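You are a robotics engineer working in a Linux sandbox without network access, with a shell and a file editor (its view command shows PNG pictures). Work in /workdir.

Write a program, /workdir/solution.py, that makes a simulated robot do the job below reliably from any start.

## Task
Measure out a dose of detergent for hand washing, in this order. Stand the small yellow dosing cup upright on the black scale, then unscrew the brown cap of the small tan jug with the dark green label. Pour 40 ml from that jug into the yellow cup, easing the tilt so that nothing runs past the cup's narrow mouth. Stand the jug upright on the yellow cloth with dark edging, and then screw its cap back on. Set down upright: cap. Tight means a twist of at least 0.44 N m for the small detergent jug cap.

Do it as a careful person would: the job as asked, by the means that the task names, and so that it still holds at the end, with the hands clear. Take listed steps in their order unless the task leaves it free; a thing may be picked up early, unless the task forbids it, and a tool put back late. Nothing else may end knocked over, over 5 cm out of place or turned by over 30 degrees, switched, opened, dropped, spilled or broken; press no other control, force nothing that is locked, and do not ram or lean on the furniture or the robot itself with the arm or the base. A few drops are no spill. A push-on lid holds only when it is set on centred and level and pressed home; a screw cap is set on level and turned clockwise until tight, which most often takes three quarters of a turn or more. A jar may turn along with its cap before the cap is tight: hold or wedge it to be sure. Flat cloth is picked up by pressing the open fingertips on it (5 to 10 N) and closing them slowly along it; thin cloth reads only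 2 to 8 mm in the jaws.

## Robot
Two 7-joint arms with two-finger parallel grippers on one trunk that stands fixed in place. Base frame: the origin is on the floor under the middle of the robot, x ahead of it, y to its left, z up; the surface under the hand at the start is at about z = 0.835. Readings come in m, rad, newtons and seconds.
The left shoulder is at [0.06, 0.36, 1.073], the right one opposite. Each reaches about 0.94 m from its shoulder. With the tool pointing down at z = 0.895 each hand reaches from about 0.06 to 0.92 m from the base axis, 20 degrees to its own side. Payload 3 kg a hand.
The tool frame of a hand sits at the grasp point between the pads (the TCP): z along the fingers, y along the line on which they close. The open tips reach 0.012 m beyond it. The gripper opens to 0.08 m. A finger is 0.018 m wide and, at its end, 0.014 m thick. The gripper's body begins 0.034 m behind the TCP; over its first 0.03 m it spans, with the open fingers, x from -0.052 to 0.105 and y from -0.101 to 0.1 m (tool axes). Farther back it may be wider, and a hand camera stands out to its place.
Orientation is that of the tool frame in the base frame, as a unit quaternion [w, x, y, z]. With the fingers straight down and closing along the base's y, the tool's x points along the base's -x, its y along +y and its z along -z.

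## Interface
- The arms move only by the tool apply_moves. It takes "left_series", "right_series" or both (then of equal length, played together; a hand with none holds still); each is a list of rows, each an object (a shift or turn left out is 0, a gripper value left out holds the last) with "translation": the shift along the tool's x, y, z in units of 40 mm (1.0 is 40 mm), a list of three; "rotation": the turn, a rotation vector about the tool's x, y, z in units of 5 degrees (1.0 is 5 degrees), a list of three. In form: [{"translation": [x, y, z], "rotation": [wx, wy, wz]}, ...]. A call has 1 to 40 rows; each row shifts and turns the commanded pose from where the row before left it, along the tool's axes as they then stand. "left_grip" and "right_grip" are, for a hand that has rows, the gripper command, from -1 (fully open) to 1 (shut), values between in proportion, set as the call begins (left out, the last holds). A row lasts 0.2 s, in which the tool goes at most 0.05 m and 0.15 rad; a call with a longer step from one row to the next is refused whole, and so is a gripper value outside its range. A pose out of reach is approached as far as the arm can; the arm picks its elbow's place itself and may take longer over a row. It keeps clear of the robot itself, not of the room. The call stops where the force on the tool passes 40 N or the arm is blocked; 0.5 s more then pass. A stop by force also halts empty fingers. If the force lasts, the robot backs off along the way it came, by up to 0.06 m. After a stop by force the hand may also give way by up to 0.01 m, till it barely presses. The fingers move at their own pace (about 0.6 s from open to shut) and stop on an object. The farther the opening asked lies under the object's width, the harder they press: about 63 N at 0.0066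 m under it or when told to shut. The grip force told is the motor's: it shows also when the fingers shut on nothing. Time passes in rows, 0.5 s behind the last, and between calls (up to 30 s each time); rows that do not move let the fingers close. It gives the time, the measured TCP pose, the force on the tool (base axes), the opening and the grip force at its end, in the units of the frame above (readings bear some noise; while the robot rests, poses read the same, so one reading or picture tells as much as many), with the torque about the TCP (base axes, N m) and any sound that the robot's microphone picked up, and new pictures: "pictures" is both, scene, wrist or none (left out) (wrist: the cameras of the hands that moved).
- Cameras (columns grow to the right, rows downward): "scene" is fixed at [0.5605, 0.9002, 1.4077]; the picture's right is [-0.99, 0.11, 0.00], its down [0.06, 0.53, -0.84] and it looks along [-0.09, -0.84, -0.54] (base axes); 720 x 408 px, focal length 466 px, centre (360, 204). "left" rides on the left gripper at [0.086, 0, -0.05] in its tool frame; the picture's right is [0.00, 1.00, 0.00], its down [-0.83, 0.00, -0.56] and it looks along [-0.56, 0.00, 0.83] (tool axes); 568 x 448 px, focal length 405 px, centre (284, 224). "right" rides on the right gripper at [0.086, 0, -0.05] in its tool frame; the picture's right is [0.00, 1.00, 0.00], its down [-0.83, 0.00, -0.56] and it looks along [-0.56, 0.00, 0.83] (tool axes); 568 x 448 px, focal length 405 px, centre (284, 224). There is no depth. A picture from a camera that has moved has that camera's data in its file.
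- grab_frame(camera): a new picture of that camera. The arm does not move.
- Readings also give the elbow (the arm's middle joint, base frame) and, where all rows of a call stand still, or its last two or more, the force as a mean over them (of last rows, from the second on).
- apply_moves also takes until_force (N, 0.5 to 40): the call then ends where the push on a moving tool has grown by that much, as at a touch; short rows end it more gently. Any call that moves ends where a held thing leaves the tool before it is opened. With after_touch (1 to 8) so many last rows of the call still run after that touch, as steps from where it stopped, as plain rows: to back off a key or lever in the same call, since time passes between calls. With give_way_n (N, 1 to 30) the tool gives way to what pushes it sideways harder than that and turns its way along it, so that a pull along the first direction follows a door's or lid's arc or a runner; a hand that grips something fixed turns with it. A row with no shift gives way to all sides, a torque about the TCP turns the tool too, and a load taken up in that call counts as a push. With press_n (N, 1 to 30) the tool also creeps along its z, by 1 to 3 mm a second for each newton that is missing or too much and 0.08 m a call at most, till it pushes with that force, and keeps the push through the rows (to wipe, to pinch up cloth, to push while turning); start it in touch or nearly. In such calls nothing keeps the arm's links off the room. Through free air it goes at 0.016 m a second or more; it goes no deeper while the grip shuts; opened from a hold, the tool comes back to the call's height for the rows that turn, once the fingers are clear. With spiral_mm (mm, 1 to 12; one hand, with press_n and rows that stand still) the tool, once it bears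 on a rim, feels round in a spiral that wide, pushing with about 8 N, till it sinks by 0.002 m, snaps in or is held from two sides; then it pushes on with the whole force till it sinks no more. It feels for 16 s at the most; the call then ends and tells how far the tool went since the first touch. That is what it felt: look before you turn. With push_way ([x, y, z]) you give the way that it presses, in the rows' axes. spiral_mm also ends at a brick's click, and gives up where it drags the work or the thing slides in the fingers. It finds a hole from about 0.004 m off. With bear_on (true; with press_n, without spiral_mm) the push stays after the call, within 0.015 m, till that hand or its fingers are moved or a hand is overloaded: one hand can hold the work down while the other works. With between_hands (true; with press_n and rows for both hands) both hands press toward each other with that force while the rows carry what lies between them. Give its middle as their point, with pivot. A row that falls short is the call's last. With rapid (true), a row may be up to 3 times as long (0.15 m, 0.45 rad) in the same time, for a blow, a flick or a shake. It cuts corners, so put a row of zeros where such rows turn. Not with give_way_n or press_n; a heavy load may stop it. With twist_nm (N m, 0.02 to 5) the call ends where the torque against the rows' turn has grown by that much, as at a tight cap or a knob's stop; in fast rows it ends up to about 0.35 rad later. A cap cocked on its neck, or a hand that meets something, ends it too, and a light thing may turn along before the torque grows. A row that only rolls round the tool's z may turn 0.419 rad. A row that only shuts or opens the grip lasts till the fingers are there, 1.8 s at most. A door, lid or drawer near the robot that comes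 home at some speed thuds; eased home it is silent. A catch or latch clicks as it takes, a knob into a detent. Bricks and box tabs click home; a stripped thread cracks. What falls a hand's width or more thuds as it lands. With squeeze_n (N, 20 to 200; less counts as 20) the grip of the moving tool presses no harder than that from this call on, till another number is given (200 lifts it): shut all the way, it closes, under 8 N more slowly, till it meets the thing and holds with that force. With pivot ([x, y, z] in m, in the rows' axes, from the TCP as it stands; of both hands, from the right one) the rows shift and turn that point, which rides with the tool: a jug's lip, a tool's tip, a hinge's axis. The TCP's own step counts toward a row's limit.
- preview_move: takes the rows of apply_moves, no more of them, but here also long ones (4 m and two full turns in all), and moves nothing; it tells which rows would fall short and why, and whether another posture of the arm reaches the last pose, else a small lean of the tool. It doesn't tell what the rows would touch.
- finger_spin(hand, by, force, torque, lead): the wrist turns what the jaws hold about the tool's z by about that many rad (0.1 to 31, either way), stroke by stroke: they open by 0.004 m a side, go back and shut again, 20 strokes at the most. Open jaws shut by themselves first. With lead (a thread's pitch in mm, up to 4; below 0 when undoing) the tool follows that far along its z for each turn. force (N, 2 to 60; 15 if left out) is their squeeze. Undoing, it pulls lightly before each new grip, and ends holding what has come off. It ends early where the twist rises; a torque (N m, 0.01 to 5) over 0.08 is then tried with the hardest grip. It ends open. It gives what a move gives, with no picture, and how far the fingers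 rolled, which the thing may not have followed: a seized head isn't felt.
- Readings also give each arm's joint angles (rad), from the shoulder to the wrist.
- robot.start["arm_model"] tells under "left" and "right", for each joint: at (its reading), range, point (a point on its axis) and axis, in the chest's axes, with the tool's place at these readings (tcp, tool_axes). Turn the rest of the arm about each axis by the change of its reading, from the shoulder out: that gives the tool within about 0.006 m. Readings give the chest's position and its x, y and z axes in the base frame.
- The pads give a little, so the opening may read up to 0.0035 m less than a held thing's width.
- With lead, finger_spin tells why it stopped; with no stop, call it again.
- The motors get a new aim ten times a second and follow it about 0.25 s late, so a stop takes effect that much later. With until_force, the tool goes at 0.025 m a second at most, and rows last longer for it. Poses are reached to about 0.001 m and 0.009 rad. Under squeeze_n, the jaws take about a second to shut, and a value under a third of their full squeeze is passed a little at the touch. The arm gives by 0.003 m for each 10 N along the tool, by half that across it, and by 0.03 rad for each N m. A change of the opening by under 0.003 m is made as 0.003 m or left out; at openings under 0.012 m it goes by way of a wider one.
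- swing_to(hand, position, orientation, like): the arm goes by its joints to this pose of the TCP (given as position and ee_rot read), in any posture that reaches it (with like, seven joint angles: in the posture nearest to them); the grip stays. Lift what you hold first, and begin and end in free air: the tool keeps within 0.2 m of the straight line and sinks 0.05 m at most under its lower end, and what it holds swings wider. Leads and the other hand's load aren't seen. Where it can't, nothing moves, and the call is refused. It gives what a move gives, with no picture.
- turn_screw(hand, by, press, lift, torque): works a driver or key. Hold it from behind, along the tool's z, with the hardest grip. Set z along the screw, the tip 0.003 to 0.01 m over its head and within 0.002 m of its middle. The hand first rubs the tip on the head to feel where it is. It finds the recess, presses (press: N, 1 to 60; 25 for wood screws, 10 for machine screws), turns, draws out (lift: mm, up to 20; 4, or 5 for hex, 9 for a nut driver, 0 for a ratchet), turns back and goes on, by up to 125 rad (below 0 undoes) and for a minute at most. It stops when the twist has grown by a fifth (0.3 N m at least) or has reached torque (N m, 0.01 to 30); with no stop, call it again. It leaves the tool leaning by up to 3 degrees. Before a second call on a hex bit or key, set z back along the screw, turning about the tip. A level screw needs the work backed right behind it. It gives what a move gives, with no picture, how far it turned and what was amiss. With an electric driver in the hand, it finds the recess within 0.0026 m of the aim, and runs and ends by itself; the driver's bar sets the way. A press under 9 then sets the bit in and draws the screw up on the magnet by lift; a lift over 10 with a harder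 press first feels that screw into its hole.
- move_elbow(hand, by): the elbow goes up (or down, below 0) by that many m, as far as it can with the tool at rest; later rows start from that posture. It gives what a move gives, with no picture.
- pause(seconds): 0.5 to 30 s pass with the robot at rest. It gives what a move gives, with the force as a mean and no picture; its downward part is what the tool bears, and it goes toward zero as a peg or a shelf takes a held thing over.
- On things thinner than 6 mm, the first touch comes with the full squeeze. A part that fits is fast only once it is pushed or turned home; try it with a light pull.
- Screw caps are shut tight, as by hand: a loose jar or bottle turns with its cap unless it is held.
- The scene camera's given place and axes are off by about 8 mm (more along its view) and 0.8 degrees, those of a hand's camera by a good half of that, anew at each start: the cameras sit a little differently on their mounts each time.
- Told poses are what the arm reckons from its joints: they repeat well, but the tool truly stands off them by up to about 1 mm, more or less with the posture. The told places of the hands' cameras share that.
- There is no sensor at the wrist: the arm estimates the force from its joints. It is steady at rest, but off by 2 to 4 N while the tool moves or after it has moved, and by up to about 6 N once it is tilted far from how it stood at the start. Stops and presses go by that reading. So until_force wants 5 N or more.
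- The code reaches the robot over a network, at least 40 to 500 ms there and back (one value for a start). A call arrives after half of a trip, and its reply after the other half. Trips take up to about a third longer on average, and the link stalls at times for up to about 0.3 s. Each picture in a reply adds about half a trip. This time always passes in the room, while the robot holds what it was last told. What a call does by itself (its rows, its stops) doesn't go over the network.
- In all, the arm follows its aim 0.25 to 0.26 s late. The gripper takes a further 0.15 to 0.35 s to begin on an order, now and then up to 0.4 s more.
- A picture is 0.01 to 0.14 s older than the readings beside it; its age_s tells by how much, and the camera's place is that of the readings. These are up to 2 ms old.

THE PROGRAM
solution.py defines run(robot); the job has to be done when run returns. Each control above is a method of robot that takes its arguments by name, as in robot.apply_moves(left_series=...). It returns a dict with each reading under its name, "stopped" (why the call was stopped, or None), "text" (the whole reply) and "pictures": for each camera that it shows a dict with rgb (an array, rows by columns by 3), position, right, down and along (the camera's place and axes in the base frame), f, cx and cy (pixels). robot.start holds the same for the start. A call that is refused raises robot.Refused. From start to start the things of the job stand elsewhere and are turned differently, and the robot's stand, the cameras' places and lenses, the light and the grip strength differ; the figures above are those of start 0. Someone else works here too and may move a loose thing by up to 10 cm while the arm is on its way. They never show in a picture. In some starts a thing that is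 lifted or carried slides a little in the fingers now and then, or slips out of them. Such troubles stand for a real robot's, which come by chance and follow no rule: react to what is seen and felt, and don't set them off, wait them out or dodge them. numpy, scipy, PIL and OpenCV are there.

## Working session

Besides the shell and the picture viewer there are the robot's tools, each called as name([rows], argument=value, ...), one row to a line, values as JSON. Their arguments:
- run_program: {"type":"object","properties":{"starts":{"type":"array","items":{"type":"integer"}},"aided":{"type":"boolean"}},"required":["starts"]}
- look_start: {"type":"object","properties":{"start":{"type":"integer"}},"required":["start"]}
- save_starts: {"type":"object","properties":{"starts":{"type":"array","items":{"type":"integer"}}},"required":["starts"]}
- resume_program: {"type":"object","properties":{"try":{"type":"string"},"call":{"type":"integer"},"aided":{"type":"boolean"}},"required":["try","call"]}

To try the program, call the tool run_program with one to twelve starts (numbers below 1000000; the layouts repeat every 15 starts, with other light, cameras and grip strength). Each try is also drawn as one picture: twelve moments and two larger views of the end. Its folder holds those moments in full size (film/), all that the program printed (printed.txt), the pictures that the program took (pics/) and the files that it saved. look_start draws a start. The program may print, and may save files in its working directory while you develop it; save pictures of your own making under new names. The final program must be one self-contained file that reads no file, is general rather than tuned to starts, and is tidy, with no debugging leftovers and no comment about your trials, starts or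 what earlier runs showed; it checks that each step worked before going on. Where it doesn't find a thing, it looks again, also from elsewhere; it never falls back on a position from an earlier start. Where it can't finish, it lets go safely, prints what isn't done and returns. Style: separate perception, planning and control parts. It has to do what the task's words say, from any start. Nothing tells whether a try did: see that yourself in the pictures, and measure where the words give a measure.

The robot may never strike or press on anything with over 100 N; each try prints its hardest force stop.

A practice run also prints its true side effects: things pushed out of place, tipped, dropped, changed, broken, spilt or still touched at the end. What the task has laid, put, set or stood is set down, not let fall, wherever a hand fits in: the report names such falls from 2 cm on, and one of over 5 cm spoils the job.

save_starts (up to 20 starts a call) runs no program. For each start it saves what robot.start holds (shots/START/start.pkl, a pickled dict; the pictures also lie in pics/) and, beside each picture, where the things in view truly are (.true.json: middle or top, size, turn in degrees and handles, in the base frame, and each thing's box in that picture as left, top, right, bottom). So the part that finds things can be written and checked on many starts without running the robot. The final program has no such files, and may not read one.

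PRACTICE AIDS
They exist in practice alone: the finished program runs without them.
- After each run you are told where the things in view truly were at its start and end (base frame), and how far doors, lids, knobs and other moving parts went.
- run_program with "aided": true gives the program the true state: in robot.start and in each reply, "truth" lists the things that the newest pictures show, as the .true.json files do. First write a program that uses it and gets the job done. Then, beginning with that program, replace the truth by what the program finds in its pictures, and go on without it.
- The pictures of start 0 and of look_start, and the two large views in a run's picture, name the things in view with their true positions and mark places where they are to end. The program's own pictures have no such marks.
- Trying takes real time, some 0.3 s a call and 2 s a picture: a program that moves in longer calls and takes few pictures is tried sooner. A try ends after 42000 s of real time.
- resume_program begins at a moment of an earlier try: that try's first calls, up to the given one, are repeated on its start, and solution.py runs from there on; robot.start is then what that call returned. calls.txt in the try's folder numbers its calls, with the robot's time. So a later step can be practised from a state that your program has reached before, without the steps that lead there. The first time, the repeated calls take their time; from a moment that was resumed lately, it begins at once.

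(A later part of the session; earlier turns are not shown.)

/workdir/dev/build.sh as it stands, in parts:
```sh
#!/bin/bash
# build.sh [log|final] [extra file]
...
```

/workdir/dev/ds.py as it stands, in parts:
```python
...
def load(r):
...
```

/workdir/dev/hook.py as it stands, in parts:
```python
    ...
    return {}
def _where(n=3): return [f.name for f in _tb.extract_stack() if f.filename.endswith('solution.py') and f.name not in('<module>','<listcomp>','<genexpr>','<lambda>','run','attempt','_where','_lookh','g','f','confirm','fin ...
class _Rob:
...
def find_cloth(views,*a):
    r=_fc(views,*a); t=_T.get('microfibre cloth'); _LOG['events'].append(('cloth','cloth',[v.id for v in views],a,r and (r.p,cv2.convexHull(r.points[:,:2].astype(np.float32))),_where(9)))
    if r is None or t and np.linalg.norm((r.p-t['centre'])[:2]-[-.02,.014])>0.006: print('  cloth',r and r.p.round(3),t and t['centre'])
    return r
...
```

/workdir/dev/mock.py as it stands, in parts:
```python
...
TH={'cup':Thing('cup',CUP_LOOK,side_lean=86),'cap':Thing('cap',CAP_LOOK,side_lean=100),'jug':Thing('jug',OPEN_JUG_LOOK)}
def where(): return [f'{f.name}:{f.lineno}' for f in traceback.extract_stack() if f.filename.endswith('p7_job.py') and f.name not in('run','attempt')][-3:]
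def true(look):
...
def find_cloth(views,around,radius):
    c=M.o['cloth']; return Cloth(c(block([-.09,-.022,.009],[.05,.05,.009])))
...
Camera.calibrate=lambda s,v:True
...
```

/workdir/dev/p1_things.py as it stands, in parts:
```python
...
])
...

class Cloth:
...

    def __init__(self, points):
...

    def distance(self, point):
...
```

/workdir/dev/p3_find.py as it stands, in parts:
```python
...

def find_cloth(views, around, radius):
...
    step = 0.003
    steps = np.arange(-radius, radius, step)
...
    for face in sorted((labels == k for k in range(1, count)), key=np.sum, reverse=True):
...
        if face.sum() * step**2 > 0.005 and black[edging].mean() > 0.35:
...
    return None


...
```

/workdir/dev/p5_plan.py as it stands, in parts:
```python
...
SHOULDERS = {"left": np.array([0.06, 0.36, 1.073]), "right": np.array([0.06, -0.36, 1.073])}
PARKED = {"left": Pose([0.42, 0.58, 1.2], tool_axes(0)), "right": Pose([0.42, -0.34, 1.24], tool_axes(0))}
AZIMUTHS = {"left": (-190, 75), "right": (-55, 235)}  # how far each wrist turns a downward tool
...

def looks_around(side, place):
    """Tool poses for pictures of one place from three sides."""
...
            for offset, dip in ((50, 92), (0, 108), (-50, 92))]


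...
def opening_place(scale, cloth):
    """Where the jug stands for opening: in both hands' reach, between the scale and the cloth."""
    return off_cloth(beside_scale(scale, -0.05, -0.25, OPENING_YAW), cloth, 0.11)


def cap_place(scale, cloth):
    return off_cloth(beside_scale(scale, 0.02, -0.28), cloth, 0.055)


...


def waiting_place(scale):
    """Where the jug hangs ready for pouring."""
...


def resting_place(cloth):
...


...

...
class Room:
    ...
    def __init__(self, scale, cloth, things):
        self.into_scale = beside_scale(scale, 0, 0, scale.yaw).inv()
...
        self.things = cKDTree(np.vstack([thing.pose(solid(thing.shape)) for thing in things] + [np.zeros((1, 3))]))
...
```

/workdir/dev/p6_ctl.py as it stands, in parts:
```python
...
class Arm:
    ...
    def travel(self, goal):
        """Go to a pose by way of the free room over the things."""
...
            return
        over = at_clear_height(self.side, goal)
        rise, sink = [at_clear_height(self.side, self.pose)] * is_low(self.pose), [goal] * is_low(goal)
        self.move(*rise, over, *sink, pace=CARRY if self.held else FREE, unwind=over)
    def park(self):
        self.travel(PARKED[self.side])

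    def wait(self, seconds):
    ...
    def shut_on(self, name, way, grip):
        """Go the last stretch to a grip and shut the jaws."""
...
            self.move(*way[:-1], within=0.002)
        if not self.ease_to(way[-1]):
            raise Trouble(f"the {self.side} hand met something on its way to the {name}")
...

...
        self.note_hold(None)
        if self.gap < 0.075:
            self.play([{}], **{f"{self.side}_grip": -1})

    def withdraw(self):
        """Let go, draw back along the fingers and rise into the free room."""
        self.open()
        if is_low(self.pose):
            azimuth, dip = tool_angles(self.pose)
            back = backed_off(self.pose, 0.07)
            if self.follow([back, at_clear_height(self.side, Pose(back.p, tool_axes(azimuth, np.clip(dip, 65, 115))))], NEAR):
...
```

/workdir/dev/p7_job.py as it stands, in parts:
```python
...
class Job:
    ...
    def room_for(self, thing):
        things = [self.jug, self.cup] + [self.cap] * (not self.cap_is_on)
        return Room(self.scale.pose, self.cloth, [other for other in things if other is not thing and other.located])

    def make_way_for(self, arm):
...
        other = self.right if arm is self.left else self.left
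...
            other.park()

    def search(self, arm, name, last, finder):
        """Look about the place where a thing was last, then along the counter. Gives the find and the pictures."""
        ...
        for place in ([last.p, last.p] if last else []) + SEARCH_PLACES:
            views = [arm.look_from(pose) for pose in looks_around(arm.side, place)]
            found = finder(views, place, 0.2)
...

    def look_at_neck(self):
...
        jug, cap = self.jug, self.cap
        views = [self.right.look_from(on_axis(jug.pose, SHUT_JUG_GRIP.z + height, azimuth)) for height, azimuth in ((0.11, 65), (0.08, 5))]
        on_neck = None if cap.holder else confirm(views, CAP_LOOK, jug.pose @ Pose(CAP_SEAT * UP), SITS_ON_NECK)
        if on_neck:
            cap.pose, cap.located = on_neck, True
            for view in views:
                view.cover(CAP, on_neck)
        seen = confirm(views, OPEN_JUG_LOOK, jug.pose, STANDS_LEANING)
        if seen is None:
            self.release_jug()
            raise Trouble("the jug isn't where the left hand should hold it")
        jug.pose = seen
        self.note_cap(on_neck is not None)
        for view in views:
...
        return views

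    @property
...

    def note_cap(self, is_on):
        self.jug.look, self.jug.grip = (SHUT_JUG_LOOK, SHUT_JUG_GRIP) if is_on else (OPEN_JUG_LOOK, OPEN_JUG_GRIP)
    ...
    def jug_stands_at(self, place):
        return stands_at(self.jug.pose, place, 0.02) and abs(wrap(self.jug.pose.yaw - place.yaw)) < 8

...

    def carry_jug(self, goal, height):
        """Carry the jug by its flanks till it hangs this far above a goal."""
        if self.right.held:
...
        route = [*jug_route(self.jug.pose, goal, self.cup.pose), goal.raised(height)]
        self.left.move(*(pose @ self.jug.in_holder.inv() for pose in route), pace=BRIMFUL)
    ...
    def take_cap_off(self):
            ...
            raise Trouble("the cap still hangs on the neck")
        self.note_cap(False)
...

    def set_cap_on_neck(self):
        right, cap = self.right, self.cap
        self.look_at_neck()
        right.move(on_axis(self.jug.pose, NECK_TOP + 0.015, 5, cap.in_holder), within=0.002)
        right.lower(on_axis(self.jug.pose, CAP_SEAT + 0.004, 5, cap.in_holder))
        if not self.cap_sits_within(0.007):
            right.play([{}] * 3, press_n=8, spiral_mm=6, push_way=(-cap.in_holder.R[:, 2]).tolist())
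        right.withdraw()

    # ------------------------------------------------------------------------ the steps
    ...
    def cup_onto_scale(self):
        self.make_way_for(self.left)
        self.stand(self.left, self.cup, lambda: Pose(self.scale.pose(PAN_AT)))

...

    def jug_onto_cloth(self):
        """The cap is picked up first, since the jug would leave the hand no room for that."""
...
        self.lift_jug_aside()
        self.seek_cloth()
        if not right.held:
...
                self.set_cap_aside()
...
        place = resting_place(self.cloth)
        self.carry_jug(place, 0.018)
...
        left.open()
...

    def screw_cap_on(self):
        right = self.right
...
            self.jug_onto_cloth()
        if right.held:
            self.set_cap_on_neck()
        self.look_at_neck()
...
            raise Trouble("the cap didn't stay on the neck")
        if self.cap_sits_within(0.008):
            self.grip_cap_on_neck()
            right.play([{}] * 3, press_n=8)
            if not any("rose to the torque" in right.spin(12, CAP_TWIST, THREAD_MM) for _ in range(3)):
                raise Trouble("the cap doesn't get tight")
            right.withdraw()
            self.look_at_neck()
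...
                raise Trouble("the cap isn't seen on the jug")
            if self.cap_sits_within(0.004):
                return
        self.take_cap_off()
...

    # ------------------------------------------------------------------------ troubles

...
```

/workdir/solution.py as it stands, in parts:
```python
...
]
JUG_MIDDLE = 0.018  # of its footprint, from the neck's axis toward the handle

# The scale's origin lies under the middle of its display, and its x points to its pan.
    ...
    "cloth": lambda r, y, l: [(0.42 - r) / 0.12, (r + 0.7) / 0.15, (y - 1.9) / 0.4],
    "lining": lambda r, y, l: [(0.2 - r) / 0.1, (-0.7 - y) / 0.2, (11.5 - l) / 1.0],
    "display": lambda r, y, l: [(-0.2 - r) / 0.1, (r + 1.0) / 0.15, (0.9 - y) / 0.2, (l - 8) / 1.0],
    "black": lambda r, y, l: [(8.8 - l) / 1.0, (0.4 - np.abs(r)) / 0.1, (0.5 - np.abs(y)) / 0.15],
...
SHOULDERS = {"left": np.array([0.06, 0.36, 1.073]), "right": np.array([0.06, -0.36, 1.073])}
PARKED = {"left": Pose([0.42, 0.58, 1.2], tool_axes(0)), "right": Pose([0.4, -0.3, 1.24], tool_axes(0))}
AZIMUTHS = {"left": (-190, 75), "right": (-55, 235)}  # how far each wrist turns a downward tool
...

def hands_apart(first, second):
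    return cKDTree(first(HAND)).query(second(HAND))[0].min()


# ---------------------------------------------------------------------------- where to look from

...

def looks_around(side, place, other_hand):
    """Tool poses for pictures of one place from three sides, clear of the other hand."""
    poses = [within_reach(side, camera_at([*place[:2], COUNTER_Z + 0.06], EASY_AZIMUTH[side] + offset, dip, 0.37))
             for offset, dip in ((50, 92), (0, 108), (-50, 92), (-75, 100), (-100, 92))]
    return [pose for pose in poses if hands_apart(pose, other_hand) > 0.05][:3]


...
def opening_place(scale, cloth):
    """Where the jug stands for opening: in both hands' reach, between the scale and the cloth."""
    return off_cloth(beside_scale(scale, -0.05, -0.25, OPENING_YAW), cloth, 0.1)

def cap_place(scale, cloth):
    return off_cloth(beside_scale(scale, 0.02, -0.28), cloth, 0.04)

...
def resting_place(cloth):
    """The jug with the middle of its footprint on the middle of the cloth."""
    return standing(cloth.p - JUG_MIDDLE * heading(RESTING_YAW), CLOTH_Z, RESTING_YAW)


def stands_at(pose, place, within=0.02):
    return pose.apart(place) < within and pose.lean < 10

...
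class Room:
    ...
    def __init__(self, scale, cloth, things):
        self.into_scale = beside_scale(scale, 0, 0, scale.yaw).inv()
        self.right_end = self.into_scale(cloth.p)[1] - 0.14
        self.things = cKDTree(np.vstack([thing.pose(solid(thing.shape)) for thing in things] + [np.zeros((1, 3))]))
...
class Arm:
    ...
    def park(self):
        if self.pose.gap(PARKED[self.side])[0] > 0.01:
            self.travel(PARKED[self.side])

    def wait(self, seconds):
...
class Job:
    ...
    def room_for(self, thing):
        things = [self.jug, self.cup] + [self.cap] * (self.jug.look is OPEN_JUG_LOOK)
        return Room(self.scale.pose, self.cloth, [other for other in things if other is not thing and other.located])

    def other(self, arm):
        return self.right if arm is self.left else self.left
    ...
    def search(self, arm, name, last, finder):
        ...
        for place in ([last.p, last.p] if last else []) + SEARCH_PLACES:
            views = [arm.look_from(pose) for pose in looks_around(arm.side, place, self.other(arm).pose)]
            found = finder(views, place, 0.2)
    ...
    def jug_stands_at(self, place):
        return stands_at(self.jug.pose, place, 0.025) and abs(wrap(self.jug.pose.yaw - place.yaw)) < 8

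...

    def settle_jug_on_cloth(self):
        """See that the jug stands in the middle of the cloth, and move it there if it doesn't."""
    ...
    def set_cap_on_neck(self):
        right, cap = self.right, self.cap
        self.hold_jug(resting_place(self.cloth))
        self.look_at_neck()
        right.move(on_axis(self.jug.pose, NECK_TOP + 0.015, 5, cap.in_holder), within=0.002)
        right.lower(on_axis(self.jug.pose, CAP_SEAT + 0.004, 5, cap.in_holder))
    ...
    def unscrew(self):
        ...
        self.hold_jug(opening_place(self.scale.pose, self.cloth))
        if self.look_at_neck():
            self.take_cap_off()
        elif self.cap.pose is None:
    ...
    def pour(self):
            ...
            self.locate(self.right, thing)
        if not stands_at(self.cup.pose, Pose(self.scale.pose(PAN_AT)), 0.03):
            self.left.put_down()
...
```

```bash
cd /workdir/dev
cat > sub.py <<'EOF'
def sub(p,pairs):
    p='/workdir/dev/'+p; s=open(p).read()
    for a,b in pairs:
        assert a in s,(p,a)
        s=s.replace(a,b)
    open(p,'w').write(s)
def between(p,a,b,new):
    p='/workdir/dev/'+p; s=open(p).read(); i=s.index(a); j=s.index(b,i) if b else len(s)
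    open(p,'w').write(s[:i]+new+s[j:])
EOF
python3 - <<'EOF'
from sub import *
between('p1_things.py','class Cloth:',None,'''class Cloth:
    """The folded cloth, by points that cover its yellow top face."""

    def __init__(self, points):
        self.points, self.p = points, points.mean(0)

    def distance(self, point):
        return np.linalg.norm(self.points[:, :2] - point[:2], axis=1).min()
''')
between('p3_find.py','def find_cloth',None,'''def find_cloth(views, around, radius):
    """The yellow cloth with dark edging within a square about a place, or None."""
    step = 0.003
    steps = np.arange(-radius, radius, step)
    grid = np.stack(np.meshgrid(around[0] + steps, around[1] + steps, [CLOTH_Z], indexing="ij"), -1)[:, :, 0]
    yellow, black = (np.max([view.sample(view.likeness(colour), grid) for view in views], axis=0) > 0.3 for colour in ("cloth", "black"))
    count, labels = cv2.connectedComponents(cv2.morphologyEx(yellow.astype(np.uint8), cv2.MORPH_OPEN, np.ones((7, 7))))
    for face in sorted((labels == k for k in range(1, count)), key=np.sum, reverse=True):
        edging = ~yellow & (cv2.dilate(face.astype(np.uint8), np.ones((5, 5))) > 0)
        if face.sum() * step**2 > 0.005 and black[edging].mean() > 0.35:
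            return Cloth(grid[face])
    return None


def cloth_lies_there(views, cloth):
    """Whether most of what isn't covered of the cloth's face is seen to be yellow."""
    likeness = np.array([view.sample(view.likeness("cloth"), cloth.points[None]) for view in views])
    return np.sum(likeness > 0) > 1.5 * np.sum(likeness < 0)
''')
sub('p1_things.py',[('''    "lining": lambda r, y, l: [(0.2 - r) / 0.1, (-0.7 - y) / 0.2, (11.5 - l) / 1.0],
''',''),('''JUG_MIDDLE = 0.018  # of its footprint, from the neck's axis toward the handle
''','')])
sub('p5_plan.py',[
('''    """The jug with the middle of its footprint on the middle of the cloth."""
    return standing(cloth.p - JUG_MIDDLE * heading(RESTING_YAW), CLOTH_Z, RESTING_YAW)''','''    """The jug with its heavy end well inside the soft edge of the cloth."""
    return standing(cloth.p + 0.016 * heading(RESTING_YAW), CLOTH_Z, RESTING_YAW)'''),
("cloth, 0.1)","cloth, 0.11)"),("cloth, 0.04)","cloth, 0.055)"),
("def stands_at(pose, place, within=0.02):\n    return pose.apart(place) < within and pose.lean < 10","def stands_at(pose, place, within=0.03):\n    return pose.apart(place) < within and pose.lean < 7"),
("self.right_end = self.into_scale(cloth.p)[1] - 0.14","self.right_end = self.into_scale(cloth.p)[1] - 0.15"),
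('''def looks_around(side, place, other_hand):
    """Tool poses for pictures of one place from three sides, clear of the other hand."""
    poses = [within_reach(side, camera_at([*place[:2], COUNTER_Z + 0.06], EASY_AZIMUTH[side] + offset, dip, 0.37))
             for offset, dip in ((50, 92), (0, 108), (-50, 92), (-75, 100), (-100, 92))]
    return [pose for pose in poses if hands_apart(pose, other_hand) > 0.05][:3]
''','''def looks_around(side, place):
    """Tool poses for pictures of one place from three sides."""
    return [within_reach(side, camera_at([*place[:2], COUNTER_Z + 0.06], EASY_AZIMUTH[side] + offset, dip, 0.37))
            for offset, dip in ((50, 92), (0, 108), (-50, 92))]
'''),
('''

def hands_apart(first, second):
    return cKDTree(first(HAND)).query(second(HAND))[0].min()
''',''),
('''def waiting_place(scale):''','''def cap_aside(cloth):
    """Where the right hand holds the cap while the jug is carried."""
    return at_clear_height("right", Pose(cloth.p + [0.05, -0.14, 0], tool_axes(5)))


def waiting_place(scale):'''),
('"right": Pose([0.4, -0.3, 1.24], tool_axes(0))','"right": Pose([0.42, -0.34, 1.24], tool_axes(0))'),
])
sub('p6_ctl.py',[
('''        over = at_clear_height(self.side, goal)
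''','''        if self.pose.gap(goal)[0] < 0.004 and self.pose.gap(goal)[1] < 2:
            return
        over = at_clear_height(self.side, goal)
'''),
('''        if self.pose.gap(PARKED[self.side])[0] > 0.01:
            self.travel(PARKED[self.side])
''','''        self.travel(PARKED[self.side])
'''),
('''    def withdraw(self):
        """Let go, draw back along the fingers and rise into the free room."""
        self.note_hold(None)
        if self.gap < 0.075:
            self.play([{}], **{f"{self.side}_grip": -1})
''','''    def open(self):
        self.note_hold(None)
        if self.gap < 0.075:
            self.play([{}], **{f"{self.side}_grip": -1})

    def withdraw(self):
        """Let go, draw back along the fingers and rise into the free room."""
        self.open()
'''),
('''        self.move(*way[:-1], within=0.002)
        if not''','''        if len(way) > 1:
            self.move(*way[:-1], within=0.002)
        if not'''),
])
between('p7_job.py','    def other(self, arm):','    def search(','''    def make_way_for(self, arm):
        """Park the other hand, unless it holds the jug."""
        other = self.right if arm is self.left else self.left
        if other.held is not self.jug:
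            other.park()

''')
between('p7_job.py','    def look_at_neck(self):','    def note_cap','''    def look_at_neck(self):
        """Make the jug's pose exact, and that of the cap if it sits on the neck. Gives the pictures, with the jug covered."""
        jug, cap = self.jug, self.cap
        views = [self.right.look_from(on_axis(jug.pose, SHUT_JUG_GRIP.z + height, azimuth)) for height, azimuth in ((0.11, 65), (0.08, 5))]
        on_neck = None if cap.holder else confirm(views, CAP_LOOK, jug.pose @ Pose(CAP_SEAT * UP), SITS_ON_NECK)
        if on_neck:
            cap.pose, cap.located = on_neck, True
            for view in views:
                view.cover(CAP, on_neck)
        seen = confirm(views, OPEN_JUG_LOOK, jug.pose, STANDS_LEANING)
        if seen is None:
            self.release_jug()
            raise Trouble("the jug isn't where the left hand should hold it")
        jug.pose = seen
        self.note_cap(on_neck is not None)
        for view in views:
            view.cover(JUG, seen)
        return views

    @property
    def cap_is_on(self):
        return self.jug.look is SHUT_JUG_LOOK

''')
between('p7_job.py','    def settle_jug_on_cloth','    def carry_jug','')
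between('p7_job.py','    def jug_onto_cloth','    # ------------------------------------------------------------------------ troubles','''    def jug_onto_cloth(self):
        """The cap is picked up first, since the jug would leave the hand no room for that."""
        left, right, jug = self.left, self.right, self.jug
        self.lift_jug_aside()
        self.seek_cloth()
        if not right.held:
            self.locate(right, self.cap)
            if self.cap.pose.lean > 10:
                self.set_cap_aside()
            self.fetch(right, self.cap)
        place = resting_place(self.cloth)
        self.carry_jug(place, 0.018)
        left.lower(place @ jug.in_holder.inv(), force=7)
        left.open()
        views = self.look_at_neck()
        left.take(jug, [jug.pose @ SIDE_GRIP], FLANK_GRIP)
        if not self.jug_stands_at(place) or not cloth_lies_there(views, self.cloth):
            raise Trouble("the jug didn't stand upright on the cloth")

    def screw_cap_on(self):
        right = self.right
        if self.left.held is not self.jug or not (right.held or self.cap_is_on):
            self.jug_onto_cloth()
        if right.held:
            self.set_cap_on_neck()
        self.look_at_neck()
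        if not self.cap_is_on:
            self.cap.located = False
            raise Trouble("the cap didn't stay on the neck")
        if self.cap_sits_within(0.008):
            self.grip_cap_on_neck()
            right.play([{}] * 3, press_n=8)
            if not any("rose to the torque" in right.spin(12, CAP_TWIST, THREAD_MM) for _ in range(3)):
                raise Trouble("the cap doesn't get tight")
            right.withdraw()
            self.look_at_neck()
            if not self.cap_is_on:
                raise Trouble("the cap isn't seen on the jug")
            if self.cap_sits_within(0.004):
                return
        self.take_cap_off()
        raise Trouble("the cap sat askew")

    def check_result(self):
        """See with free hands that jug and cup stand as they should, and put them right if they don't."""
        self.release_jug()
        self.locate(self.left, self.jug)
        self.bring_jug_to(resting_place(self.cloth))
        self.cup.located = False
        self.cup_onto_scale()

''')
sub('p7_job.py',[
("[self.cap] * (self.jug.look is OPEN_JUG_LOOK)","[self.cap] * (not self.cap_is_on)"),
("looks_around(arm.side, place, self.other(arm).pose)","looks_around(arm.side, place)"),
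("stands_at(self.jug.pose, place, 0.025)","stands_at(self.jug.pose, place, 0.02)"),
('''        """Carry the jug by its flanks till it hangs this far above a goal."""
''','''        """Carry the jug by its flanks till it hangs this far above a goal."""
        if self.right.held:
            self.right.travel(cap_aside(self.cloth))
'''),
('''        self.note_cap(False)
        self.make_way_for(self.left)
''','''        self.note_cap(False)
        right.travel(cap_aside(self.cloth))
'''),
('''        self.hold_jug(resting_place(self.cloth))
        self.look_at_neck()
        right.move(on_axis''','''        self.look_at_neck()
        right.move(on_axis'''),
('''            right.play([{}] * 3, press_n=8, spiral_mm=6, push_way=(-cap.in_holder.R[:, 2]).tolist())
        right.withdraw()
''','''            right.play([{}] * 3, press_n=8, spiral_mm=6, push_way=(-cap.in_holder.R[:, 2]).tolist())
        right.withdraw()
'''),
('''        if self.look_at_neck():
            self.take_cap_off()''','''        self.look_at_neck()
        if self.cap_is_on:
            self.take_cap_off()'''),
("Pose(self.scale.pose(PAN_AT)), 0.03)","Pose(self.scale.pose(PAN_AT)))"),
])
s=open('mock.py').read()
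s=s.replace("return Cloth(c(block([-.07,-.06,.01],[.07,.06,.01])))","return Cloth(c(block([-.09,-.022,.009],[.05,.05,.009])))\ndef cloth_lies_there(views,cloth): return np.linalg.norm((find_cloth(0,0,0).p-cloth.p)[:2])<0.025")
open('mock.py','w').write(s)
s=open('hook.py').read()
s=s.replace("r and (r.p,r.outline)","r and (r.p,cv2.convexHull(r.points[:,:2].astype(np.float32)))").replace("np.linalg.norm((r.p-t['centre'])[:2])>0.012","np.linalg.norm((r.p-t['centre'])[:2]-[-.02,.014])>0.006")
s=s.replace("'g','f','command'","'g','f','confirm','find','_check','command'")
open('hook.py','w').write(s)
EOF
cat > t6.py <<'EOF'
exec(open('/workdir/dev/ds.py').read())
for s in range(12):
    try: S=survey(s)
    except Exception as e: continue
    c=find_cloth(S['left']+S['right'],*WORKSPACE); t=start_poses(s)['cloth']
    print(s,c and ((c.p-t.p)[:2]*1e3).round(),c and len(c.points),end='; ')
print()
for r,t in(('019_start4',(.501,.03)),('019_start10',(.551,.08))):
    L,view=load(r)
    for e in L['events']:
        if e[0]=='cloth':
            c=find_cloth([view(i) for i in e[2]],*e[3]); print(r,e[2][-1],c and ((c.p[:2]-t)*1e3).round(),c and len(c.points))
EOF
python3 t6.py; python3 mock.py 1 | cut -c1-200
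```

```text
0 [-7. 13.] 1621; 4 [-9. 12.] 1712; 8 [-8. 14.] 1595; 11 [-10.  11.] 1717; 
019_start4 8 [-12.  15.] 1629
019_start4 94 [-19.  16.] 1488
019_start4 98 None None
019_start10 8 [-19.  13.] 1456
019_start10 94 [-20.  14.] 1381
019_start10 98 None None
== start 1 ()
   end t 399 calls 168 pics 117 ml 38.9 cap tight margins {'left': 0.21, 'right': 0.44} hands 0.024 jug-cloth [-0.015 -0.001  0.009] cup [0. 0. 0.] 0
numpy/_core/fromnumeric.py:3860: RuntimeWarning: Mean of empty slice.
  return _methods._mean(a, axis=axis, dtype=dtype,
numpy/_core/_methods.py:144: RuntimeWarning: invalid value encountered in scalar divide
  ret = ret.dtype.type(ret / rcount)
```

```bash
cd /workdir/dev; python3 - <<'EOF'
from sub import *
between('p7_job.py','    def screw_cap_on','    def check_result','''    def screw_cap_on(self):
        place = resting_place(self.cloth)
        if not self.right.held and self.jug_stands_at(place):
            self.hold_jug(place)
            self.look_at_neck()
        if not self.cap_is_on:
            if not (self.right.held and self.left.held and self.jug_stands_at(place)):
                self.jug_onto_cloth()
            self.set_cap_on_neck()
        if self.cap_sits_within(0.008):
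            self.tighten_cap()
            if self.cap_sits_within(0.004):
                return
        self.take_cap_off()
        raise Trouble("the cap sat askew")

''')
sub('p7_job.py',[
('''.tolist())
        right.withdraw()
''','''.tolist())
        self.leave_cap_on_neck()

    def tighten_cap(self):
        self.grip_cap_on_neck()
        self.right.play([{}] * 3, press_n=8)
        if not any("rose to the torque" in self.right.spin(12, CAP_TWIST, THREAD_MM) for _ in range(3)):
            raise Trouble("the cap doesn't get tight")
        self.leave_cap_on_neck()

    def leave_cap_on_neck(self):
        self.right.withdraw()
        self.look_at_neck()
        if not self.cap_is_on:
            raise Trouble("the cap isn't seen on the neck")
'''),
('''        if on_neck:
            cap.pose, cap.located = on_neck, True
''','''        cap.located = bool(cap.holder or on_neck)
        if on_neck:
            cap.pose = on_neck
'''),
])
sub('p5_plan.py',[("return pose.apart(place) < within and pose.lean < 7","return pose.apart(place) < within and abs(pose.p[2] - place.p[2]) < 0.008 and pose.lean < 7")])
EOF
python3 mock.py 1 | cut -c1-200; ./build.sh log; cat > rd.py <<'EOF'
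import pickle,sys
L=pickle.load(open(f'/workdir/runs/{sys.argv[1]}/log.pkl','rb'))
print(' '.join(f'{round(t,1)}:{w}' for i,w,t,tt,_ in L['reads']))
EOF
python3 rd.py 019_start4; python3 rd.py 019_start10
```

```text
== start 1 ()
   end t 399 calls 168 pics 117 ml 38.9 cap tight margins {'left': 0.21, 'right': 0.44} hands 0.024 jug-cloth [-0.015 -0.001  0.009] cup [0. 0. 0.] 0
1684 solution.py
50.0:16 50.0:16 50.0:16 50.8:16 51.6:16 52.4:16 53.2:16 54.0:16 54.8:16 55.6:16 56.4:16 57.2:16 58.0:16 58.8:16 59.6:16 60.4:16 61.2:16 62.0:16 62.8:16 63.6:16 64.4:16 65.2:16 66.0:16 66.8:16 67.6:16 68.4:16 69.2:16 70.0:16 70.8:17 71.0:17 71.3:18 71.5:19 71.8:19 72.0:20 72.3:20 72.5:21 72.8:21 73.0:21 73.3:23 73.5:24 73.8:26 73.8:28 73.8:30 73.8:30 74.0:31 74.3:33 74.5:35 74.5:37 74.5:38 74.8:39 75.0:42 75.0:45 75.0:47 75.0:47 75.0:48 75.0:48 75.3:48 75.5:49 75.8:50 75.8:53 75.3:53 75.3:54 75.3:54 75.3:54 75.5:55 75.5:56 69.5:58 69.5:58 0:58 0:58
50.0:16 50.0:16 50.0:16 50.8:16 51.6:16 52.4:16 53.2:16 54.0:16 54.8:16 55.6:16 56.4:16 57.2:16 58.0:16 58.8:16 59.6:16 60.4:16 61.2:16 62.0:16 62.8:16 63.6:16 64.4:16 65.2:16 66.0:16 66.8:16 67.6:16 68.4:16 69.2:16 70.0:16 70.8:17 71.0:17 71.3:17 71.5:18 71.8:18 72.0:19 72.3:19 72.5:20 72.8:20 73.0:21 73.3:23 73.5:23 73.8:24 74.0:24 74.3:25 74.5:28 74.5:32 74.5:35 74.5:37 74.5:39 74.5:39 74.8:39 75.0:39 75.3:43 75.3:45 75.3:47 75.3:47 75.3:47 75.5:47 75.8:50 75.8:50 75.8:50 76.0:52 76.0:52 76.0:52 76.3:53 76.3:56 70.3:57 70.3:57 0:58 0:58
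```

run_program(starts=[10,4], aided=true)

```text
start 10: the program ran to its end; ended at 630 s after 396 calls; force stops 0; side effects: none; picture: runs/021_start10/film.png
truly, at the start (base frame, m): dosing cap middle [0.596, 0.342, 0.864], turned -125.0 degrees; powder scale pan top [0.548, 0.5, 0.853], turned -90.0 degrees; small detergent jug middle [0.457, 0.241, 0.923], turned -83.0 degrees; microfibre cloth middle [0.551, 0.08, 0.844], its own corners [[0.499, 0.029, 0.838], [0.665, 0.056, 0.841], [0.605, 0.151, 0.839], [0.441, 0.13, 0.838]], 45% lying open; spray can cap middle [0.522, -0.092, 0.968], turned 70.0 degrees; face mist nozzle middle [0.522, -0.092, 0.964], slid to -0.0 (shut 0.0, open 0.004); small detergent jug cap middle [0.455, 0.259, 1.019], turned -83.0 degrees; spray can middle [0.522, -0.092, 0.895], turned 70.0 degrees; powder scale tare button middle [0.444, 0.445, 0.854], slid to -0.0 (shut 0.0, open 0.002); powder scale middle [0.53, 0.5, 0.844], turned -90.0 degrees; spray bottle trigger middle [0.833, 0.186, 1.06], turned to -0.0 degrees (shut 0.0, open 20.0); hand wash bottle pump middle [0.79, 0.535, 0.996], slid to -0.0 (shut 0.0, open 0.013); wax tin middle [0.72, 0.46, 0.848], turned -90.0 degrees; spray bottle middle [0.82, 0.22, 0.97], turned 110.0 degrees; soap bar middle [0.8, 0.125, 0.848], turned -10.0 degrees; wax tin middle [0.732, 0.395, 0.848], turned -90.0 degrees
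truly, at the end (base frame, m): dosing cap middle [0.547, 0.501, 0.882], turned -124.0 degrees; small detergent jug middle [0.543, 0.061, 0.935], turned -70.0 degrees; microfibre cloth middle [0.552, 0.08, 0.843], its own corners [[0.5, 0.029, 0.838], [0.666, 0.059, 0.841], [0.605, 0.151, 0.839], [0.44, 0.128, 0.838]], 45% lying open; detergent jug cap middle [0.477, -0.262, 1.076], turned -97.0 degrees; big detergent jug middle [0.473, -0.291, 0.952], turned -97.0 degrees; powder scale tare button middle [0.444, 0.445, 0.854], slid to -0.0 (shut 0.0, open 0.002); spray can cap middle [0.522, -0.092, 0.968], turned 70.0 degrees; powder scale middle [0.53, 0.5, 0.844], turned -90.0 degrees; face mist nozzle middle [0.522, -0.092, 0.964], slid to -0.0 (shut 0.0, open 0.004); hand wash bottle pump middle [0.79, 0.535, 0.996], slid to -0.0 (shut 0.0, open 0.013); spray can middle [0.522, -0.092, 0.895], turned 70.0 degrees
truly, parts that move: face mist nozzle slides from 0 (shut) to 4 (open) mm: -0 at the start, -0 to -0 on the way, -0 at the end; powder scale tare button slides from 0 (shut) to 2 (open) mm: -0 at the start, -0 to -0 on the way, -0 at the end; spray bottle trigger turns from 0 (shut) to 20 (open) degrees: -0 at the start, -0 to -0 on the way, -0 at the end; hand wash bottle pump slides from 0 (shut) to 13 (open) mm: -0 at the start, -0 to -0 on the way, -0 at the end; wax warmer dial turns from 0 (shut) to 120 (open) degrees: 0 at the start, 0 to 0 on the way, 0 at the end; make-up drawer slides from 0 (shut) to 608 (open) mm: 0 at the start, 0 to 0 on the way, 0 at the end; electric toothbrush power button slides from 0 (shut) to 2 (open) mm: -0 at the start, -0 to -0 on the way, -0 at the end; electric toothbrush head turns from -40 (shut) to 40 (open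) degrees: -40 at the start, -40 to -40 on the way, -40 at the end
Trouble: the display doesn't come to rest
The scale shows 42 g more than with the empty cup: 40.0 ml.
The job is done.
steps [(20, 31), (37, 69), (65, 155), (76, 186), (331, 467), (357, 523), (380, 597), (395, 626)]

start 4: the program ran to its end; ended at 400 s after 278 calls; force stops 0; side effects: none; picture: runs/021_start4/film.png
truly, at the start (base frame, m): dosing cap middle [0.532, 0.301, 0.864], turned -29.0 degrees; powder scale pan top [0.498, 0.45, 0.853], turned -90.0 degrees; small detergent jug middle [0.414, 0.148, 0.923], turned -164.0 degrees; microfibre cloth middle [0.501, 0.03, 0.844], its own corners [[0.449, -0.021, 0.838], [0.615, 0.006, 0.841], [0.555, 0.101, 0.839], [0.391, 0.08, 0.838]], 45% lying open; hair oil bottle middle [0.764, -0.035, 1.251], turned -93.0 degrees; cleansing oil bottle middle [0.765, 0.038, 1.261], turned -95.0 degrees; spray bottle trigger middle [0.783, 0.135, 1.06], turned to -0.0 degrees (shut 0.0, open 20.0); small detergent jug cap middle [0.432, 0.153, 1.019], turned -164.0 degrees; hand wash bottle pump middle [0.74, 0.485, 0.996], slid to -0.0 (shut 0.0, open 0.013); powder scale middle [0.48, 0.45, 0.844], turned -90.0 degrees; spray bottle middle [0.77, 0.17, 0.97], turned 110.0 degrees; electric toothbrush head middle [0.722, 0.74, 1.053], turned to -40.0 degrees (shut -40.0, open 40.0); powder scale tare button middle [0.394, 0.395, 0.854], slid to -0.0 (shut 0.0, open 0.002); soap bar middle [0.75, 0.075, 0.848], turned -10.0 degrees; hand wash bottle middle [0.75, 0.485, 0.902], turned -90.0 degrees; wax tin middle [0.67, 0.41, 0.848], turned -90.0 degrees
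truly, at the end (base frame, m): dosing cap middle [0.497, 0.451, 0.882], turned -29.0 degrees; small detergent jug middle [0.494, 0.017, 0.935], turned -69.0 degrees; microfibre cloth middle [0.501, 0.03, 0.843], its own corners [[0.449, -0.021, 0.838], [0.614, 0.006, 0.841], [0.556, 0.099, 0.84], [0.392, 0.082, 0.838]], 45% lying open; detergent jug cap middle [0.427, -0.312, 1.076], turned -97.0 degrees; big detergent jug middle [0.423, -0.341, 0.952], turned -97.0 degrees; spray can cap middle [0.472, -0.142, 0.968], turned 70.0 degrees; face mist nozzle middle [0.472, -0.142, 0.964], slid to -0.0 (shut 0.0, open 0.004); powder scale middle [0.48, 0.45, 0.844], turned -90.0 degrees; hand wash bottle pump middle [0.74, 0.485, 0.996], slid to -0.0 (shut 0.0, open 0.013); powder scale tare button middle [0.394, 0.395, 0.854], slid to -0.0 (shut 0.0, open 0.002); spray can middle [0.472, -0.142, 0.895], turned 70.0 degrees; penlight battery middle [0.66, 0.62, 0.842], turned 4.0 degrees; penlight battery middle [0.668, 0.587, 0.842], turned 9.0 degrees; penlight battery middle [0.668, 0.653, 0.842], turned -1.0 degrees; penlight battery middle [0.66, 0.684, 0.842], turned -6.0 degrees
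truly, parts that move: spray bottle trigger turns from 0 (shut) to 20 (open) degrees: -0 at the start, -0 to -0 on the way, -0 at the end; hand wash bottle pump slides from 0 (shut) to 13 (open) mm: -0 at the start, -0 to -0 on the way, -0 at the end; electric toothbrush head turns from -40 (shut) to 40 (open) degrees: -40 at the start, -40 to -40 on the way, -40 at the end; powder scale tare button slides from 0 (shut) to 2 (open) mm: -0 at the start, -0 to -0 on the way, -0 at the end; electric toothbrush power button slides from 0 (shut) to 2 (open) mm: -0 at the start, -0 to -0 on the way, -0 at the end; face mist nozzle slides from 0 (shut) to 4 (open) mm: -0 at the start, -0 to -0 on the way, -0 at the end; wax warmer dial turns from 0 (shut) to 120 (open) degrees: 0 at the start, 0 to 0 on the way, 0 at the end
  cloth [0.491 0.045 0.844] [0.501, 0.03, 0.844]
  off: confirm CAP_LOOK v 94 [-0.5, -2.8, 3.8] 0.0 lean 2.3 0 ['look_from', 'look']
  off: confirm CAP_LOOK v 95 [-2.6, -0.9, 2.4] 0.0 lean 0.9 0 ['look_from', 'look']
  off: confirm CAP_LOOK v 96 [-1.2, -2.7, 3.2] 0.0 lean 2.6 1 ['look_from', 'look']
  off: confirm CAP_LOOK v 97 [-2.6, -1.5, 2.7] 0.0 lean 1.0 1 ['look_from', 'look']
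  call 245 apply_moves 315.7 stopped in row 3 (right hand): it sank and bears again, or is held from two sides; the commanded pose is now the measured one {} ['_atth', 'screw_cap_on', 'set_cap_on_neck']
The scale shows 42 g more than with the empty cup: 40.0 ml.
The job is done.
steps [(20, 22), (37, 53), (64, 132), (75, 159), (211, 250), (237, 298), (262, 373), (277, 397)]
```

```bash
cd /workdir; python3 dev/rd.py 021_start10; python3 dev/rd.py 021_start4; python3 dev/lg.py 021_start4 238 262 | cut -c1-170;  python3 dev/lg.py 021_start10 358 380 | cut -c1-170
```

```text
50.0:16 50.0:16 50.0:16 50.8:16 51.6:16 52.4:16 53.2:16 54.0:16 54.8:16 55.6:16 56.4:16 57.2:16 58.0:None 52.0:16 52.0:16 56.8:16 57.6:16 58.4:16 59.2:16 60.0:16 60.8:16 61.6:16 62.4:16 63.2:16 64.0:16 64.8:16 65.6:16 66.4:16 67.2:16 68.0:16 68.8:16 69.6:16 70.4:16 71.2:16 72.0:None 66.0:18 66.0:19 66.0:19 70.2:18 70.5:19 70.7:18 71.0:19 71.2:19 71.5:19 71.7:20 72.0:19 72.2:21 72.5:21 72.7:23 73.0:23 73.2:24 73.5:24 73.7:25 74.0:25 74.2:26 74.5:28 74.7:29 75.0:None 69.0:None 69.0:31 69.0:31 73.2:31 73.5:32 73.7:32 74.0:32 74.2:32 74.5:33 74.7:33 75.0:None 69.0:None 69.0:38 69.0:38 73.2:38 73.5:38 73.7:38 74.0:38 74.2:39 74.5:39 74.7:40 75.0:40 75.2:41 75.5:41 75.7:41 76.0:42 76.2:45 76.2:45 76.5:45 76.7:46 77.0:47 77.0:47 77.2:49 77.2:None 71.2:52 71.2:52 75.5:None 69.5:None 69.5:None 69.5:None 69.5:None 69.5:None 69.5:None 69.5:None 69.5:None 50.0:None 50.0:None 50.0:55 50.0:55 50.0:55 73.7:55 74.0:55 74.2:55 74.5:55 74.7:55 75.0:55 75.2:55 75.5:56 75.5:56 75.7:56 76.0:57 70.0:58 70.0:58 0:58 0:58
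50.0:16 50.0:16 50.0:16 50.8:16 51.6:16 52.4:16 53.2:16 54.0:16 54.8:16 55.6:16 56.4:16 57.2:16 58.0:16 58.8:16 59.6:16 60.4:16 61.2:16 62.0:16 62.8:16 63.6:16 64.4:16 65.2:16 66.0:16 66.8:16 67.6:16 68.4:16 69.2:16 70.0:16 70.8:16 71.6:17 71.8:17 72.1:18 72.3:19 72.6:20 72.8:21 73.1:23 73.3:24 73.6:25 73.8:27 73.8:28 74.1:28 74.3:29 74.6:30 74.8:31 75.1:34 75.1:34 75.3:35 75.6:37 75.8:40 75.8:43 75.8:45 75.8:47 75.8:48 75.8:50 75.8:50 75.8:51 75.8:52 75.8:53 75.8:54 75.8:54 75.8:54 76.1:55 76.1:56 70.1:57 70.1:57 0:58 0:58
238 apply {'R': 12} t 300.8 [0.4864, 0.0354, 1.1535] F [-1.7, -1.4, 0.7] gap 0.0294  
239 pic right [96]
240 apply {'R': 12} t 303.9 [0.4866, 0.0345, 1.1231] F [1.2, -0.9, -0.7] gap 0.0294  
241 pic right [97]
242 apply {'R': 3} t 305.3 [0.491, 0.0361, 1.0691] F [-0.7, -1.8, -0.1] gap 0.0294  
243 apply {'R': 13, 'until_force': 6} t 307.1 [0.4914, 0.0364, 1.0546] F [0.3, -0.8, 2.0] gap 0.0294 stopped in row 6 (right hand): the force on the tool changed by as mu
244 apply {'R': 9, 'until_force': 6} t 308.2 [0.4913, 0.0365, 1.0545] F [0.2, -1.3, 0.7] gap 0.0294 stopped in row 3 (right hand): the force on the tool changed by as muc
245 apply {'R': 3, 'press_n': 8, 'spiral_mm': 6, 'push_way': [0.013705321096768487, -0.0009840026860002543, 0.9999055934998802]} t 315.7 [0.4874, 0.0373, 1.0435] F [-1.0,
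246 apply {'R': 1, 'Rgrip': -1} t 317.3 [0.4871, 0.0374, 1.0435] F [-0.7, -0.9, -0.9] gap 0.0799  
247 apply {'R': 5} t 318.9 [0.4857, 0.0379, 1.1132] F [-0.9, -0.3, 0.2] gap 0.0799  
248 apply {'R': 8} t 321.0 [0.4873, 0.0354, 1.1525] F [-0.5, -0.7, -0.4] gap 0.0799  
249 pic right [98]
250 apply {'R': 8} t 323.3 [0.4887, 0.0352, 1.1235] F [-0.4, -1.3, -0.5] gap 0.0799  
251 pic right [99]
252 apply {'R': 3} t 324.7 [0.4884, 0.0361, 1.0804] F [-0.8, -1.7, -0.4] gap 0.0799  
253 apply {'R': 10, 'until_force': 8} t 327.3 [0.488, 0.0357, 1.0441] F [-1.8, -0.5, 0.5] gap 0.0799  
254 apply {'R': 1, 'Rgrip': 1, 'squeeze_n': 200} t 328.6 [0.4882, 0.0363, 1.0441] F [0.3, -1.0, -0.1] gap 0.0286  
255 apply {'R': 3, 'press_n': 8} t 329.8 [0.4882, 0.0361, 1.0432] F [-0.4, -0.6, 5.2] gap 0.0286  
256 finge {'hand': 'right', 'by': 12, 'force': 60, 'torque': 0.6, 'lead': 3} t 367.1 [0.4882, 0.036, 1.0414] F [-0.4, -0.9, 0.7] gap 0.0448 the twist at the wrist rose to
257 apply {'R': 1, 'Rgrip': -1} t 368.2 [0.4881, 0.036, 1.0415] F [-0.6, -0.9, 0.8] gap 0.0797  
258 apply {'R': 5} t 369.8 [0.488, 0.0367, 1.1113] F [-0.6, -1.1, 0.6] gap 0.0797  
259 apply {'R': 4} t 371.1 [0.489, 0.0364, 1.1543] F [-0.4, -2.4, 0.3] gap 0.0797  
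260 pic right [100]
261 apply {'R': 8} t 373.4 [0.4885, 0.0363, 1.123] F [0.9, -1.4, -0.4] gap 0.0797  
262 pic right [101]
358 apply {'R': 12} t 526.0 [0.5345, 0.0778, 1.1517] F [-0.9, -0.7, -0.3] gap 0.0294  
359 pic right [152]
360 apply {'R': 12} t 529.8 [0.5346, 0.0778, 1.122] F [-1.6, 0.1, 0.3] gap 0.0294  
361 pic right [153]
362 apply {'R': 3} t 531.9 [0.5337, 0.0779, 1.0705] F [-1.4, -1.2, -0.3] gap 0.0294  
363 apply {'R': 13, 'until_force': 6} t 534.6 [0.5336, 0.0781, 1.0441] F [-2.8, 0.1, 1.8] gap 0.0294 stopped in row 9 (right hand): the force on the tool changed by as mu
364 apply {'R': 1, 'Rgrip': -1} t 536.4 [0.5333, 0.0782, 1.0438] F [-1.2, -0.9, -0.7] gap 0.0797  
365 apply {'R': 5} t 538.2 [0.5298, 0.0769, 1.1138] F [-1.5, 0.2, 0.8] gap 0.0797  
366 apply {'R': 8} t 540.6 [0.5321, 0.0773, 1.1527] F [-0.6, 0.0, -0.6] gap 0.0797  
367 pic right [154]
368 apply {'R': 8} t 543.5 [0.5331, 0.0777, 1.1212] F [-2.3, 0.0, -1.0] gap 0.0797  
369 pic right [155]
370 apply {'R': 3} t 545.7 [0.5339, 0.078, 1.081] F [-1.9, -1.2, 0.8] gap 0.0797  
371 apply {'R': 10, 'until_force': 8} t 548.5 [0.5345, 0.0778, 1.0442] F [-1.5, -0.2, 0.8] gap 0.0797  
372 apply {'R': 1, 'Rgrip': 1, 'squeeze_n': 200} t 550.4 [0.5344, 0.0778, 1.0437] F [-2.1, -0.2, 0.9] gap 0.0294  
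373 apply {'R': 3, 'press_n': 8} t 551.7 [0.5345, 0.078, 1.0431] F [0.0, 0.6, 4.7] gap 0.0294  
374 finge {'hand': 'right', 'by': 12, 'force': 60, 'torque': 0.6, 'lead': 3} t 589.1 [0.5347, 0.0781, 1.0411] F [-0.2, 0.1, 0.6] gap 0.0458 the twist at the wrist rose to
375 apply {'R': 1, 'Rgrip': -1} t 590.5 [0.5347, 0.0781, 1.0411] F [-0.3, 0.2, 0.5] gap 0.08  
376 apply {'R': 5} t 592.3 [0.5325, 0.0789, 1.1111] F [-0.3, -1.0, -0.5] gap 0.08  
377 apply {'R': 4} t 593.9 [0.5321, 0.0778, 1.1529] F [-1.2, -0.1, -1.3] gap 0.08  
378 pic right [156]
379 apply {'R': 8} t 597.0 [0.533, 0.0775, 1.1224] F [-0.3, 0.7, 0.4] gap 0.08  
380 pic right [157]
```

```bash
cd /workdir; cat > dev/t7.py <<'EOF'
exec(open('/workdir/dev/ds.py').read())
L,view=load(sys.argv[1]); R=DisplayReader(); ims=[]
def scores(v,sc):
    ink=display_ink(v,sc); best={}
    for n,s in R.samples: best[n]=max(best.get(n,-1),cv2.matchTemplate(ink,s,cv2.TM_CCOEFF_NORMED).max())
    o=sorted(best,key=lambda n:-best[n]); return ink,[(n,round(float(best[n]),3)) for n in o[:2]]
allsc=[]
for k,(i,w,t,tt,sc) in enumerate(L['reads']):
    v=view(i); ink,s=scores(v,Pose(*sc)); allsc.append(s[0][1])
    if w is None and len(ims)<16 or k in(0,11):
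        print(i,w,round(t,1),s)
        px=v.project(Pose(*sc)([0,0,.018])).astype(int); crop=v.rgb[max(px[1]-50,0):px[1]+50,max(px[0]-50,0):px[0]+50]
        ims+=[cv2.resize(crop,None,fx=2,fy=2),cv2.resize(np.clip(ink*400,0,255).astype(np.uint8),None,fx=2,fy=2)]
print(np.percentile(allsc,[0,10,50,90]).round(2))
ims.append(view(L['reads'][-8][0]).rgb)
sheet(ims,W=1400)
EOF
python3 dev/t7.py 021_start10
```

```text
22 16 50.0 [(16, 0.811), (18, 0.794)]
33 16 57.2 [(16, 0.809), (18, 0.792)]
34 None 58.0 [(16, 0.8), (15, 0.784)]
56 None 72.0 [(17, 0.787), (27, 0.756)]
79 None 75.0 [(30, 0.796), (39, 0.771)]
80 None 69.0 [(30, 0.8), (39, 0.771)]
90 None 75.0 [(36, 0.798), (35, 0.781)]
91 None 69.0 [(37, 0.795), (17, 0.791)]
[0.72 0.79 0.81 0.83]
```

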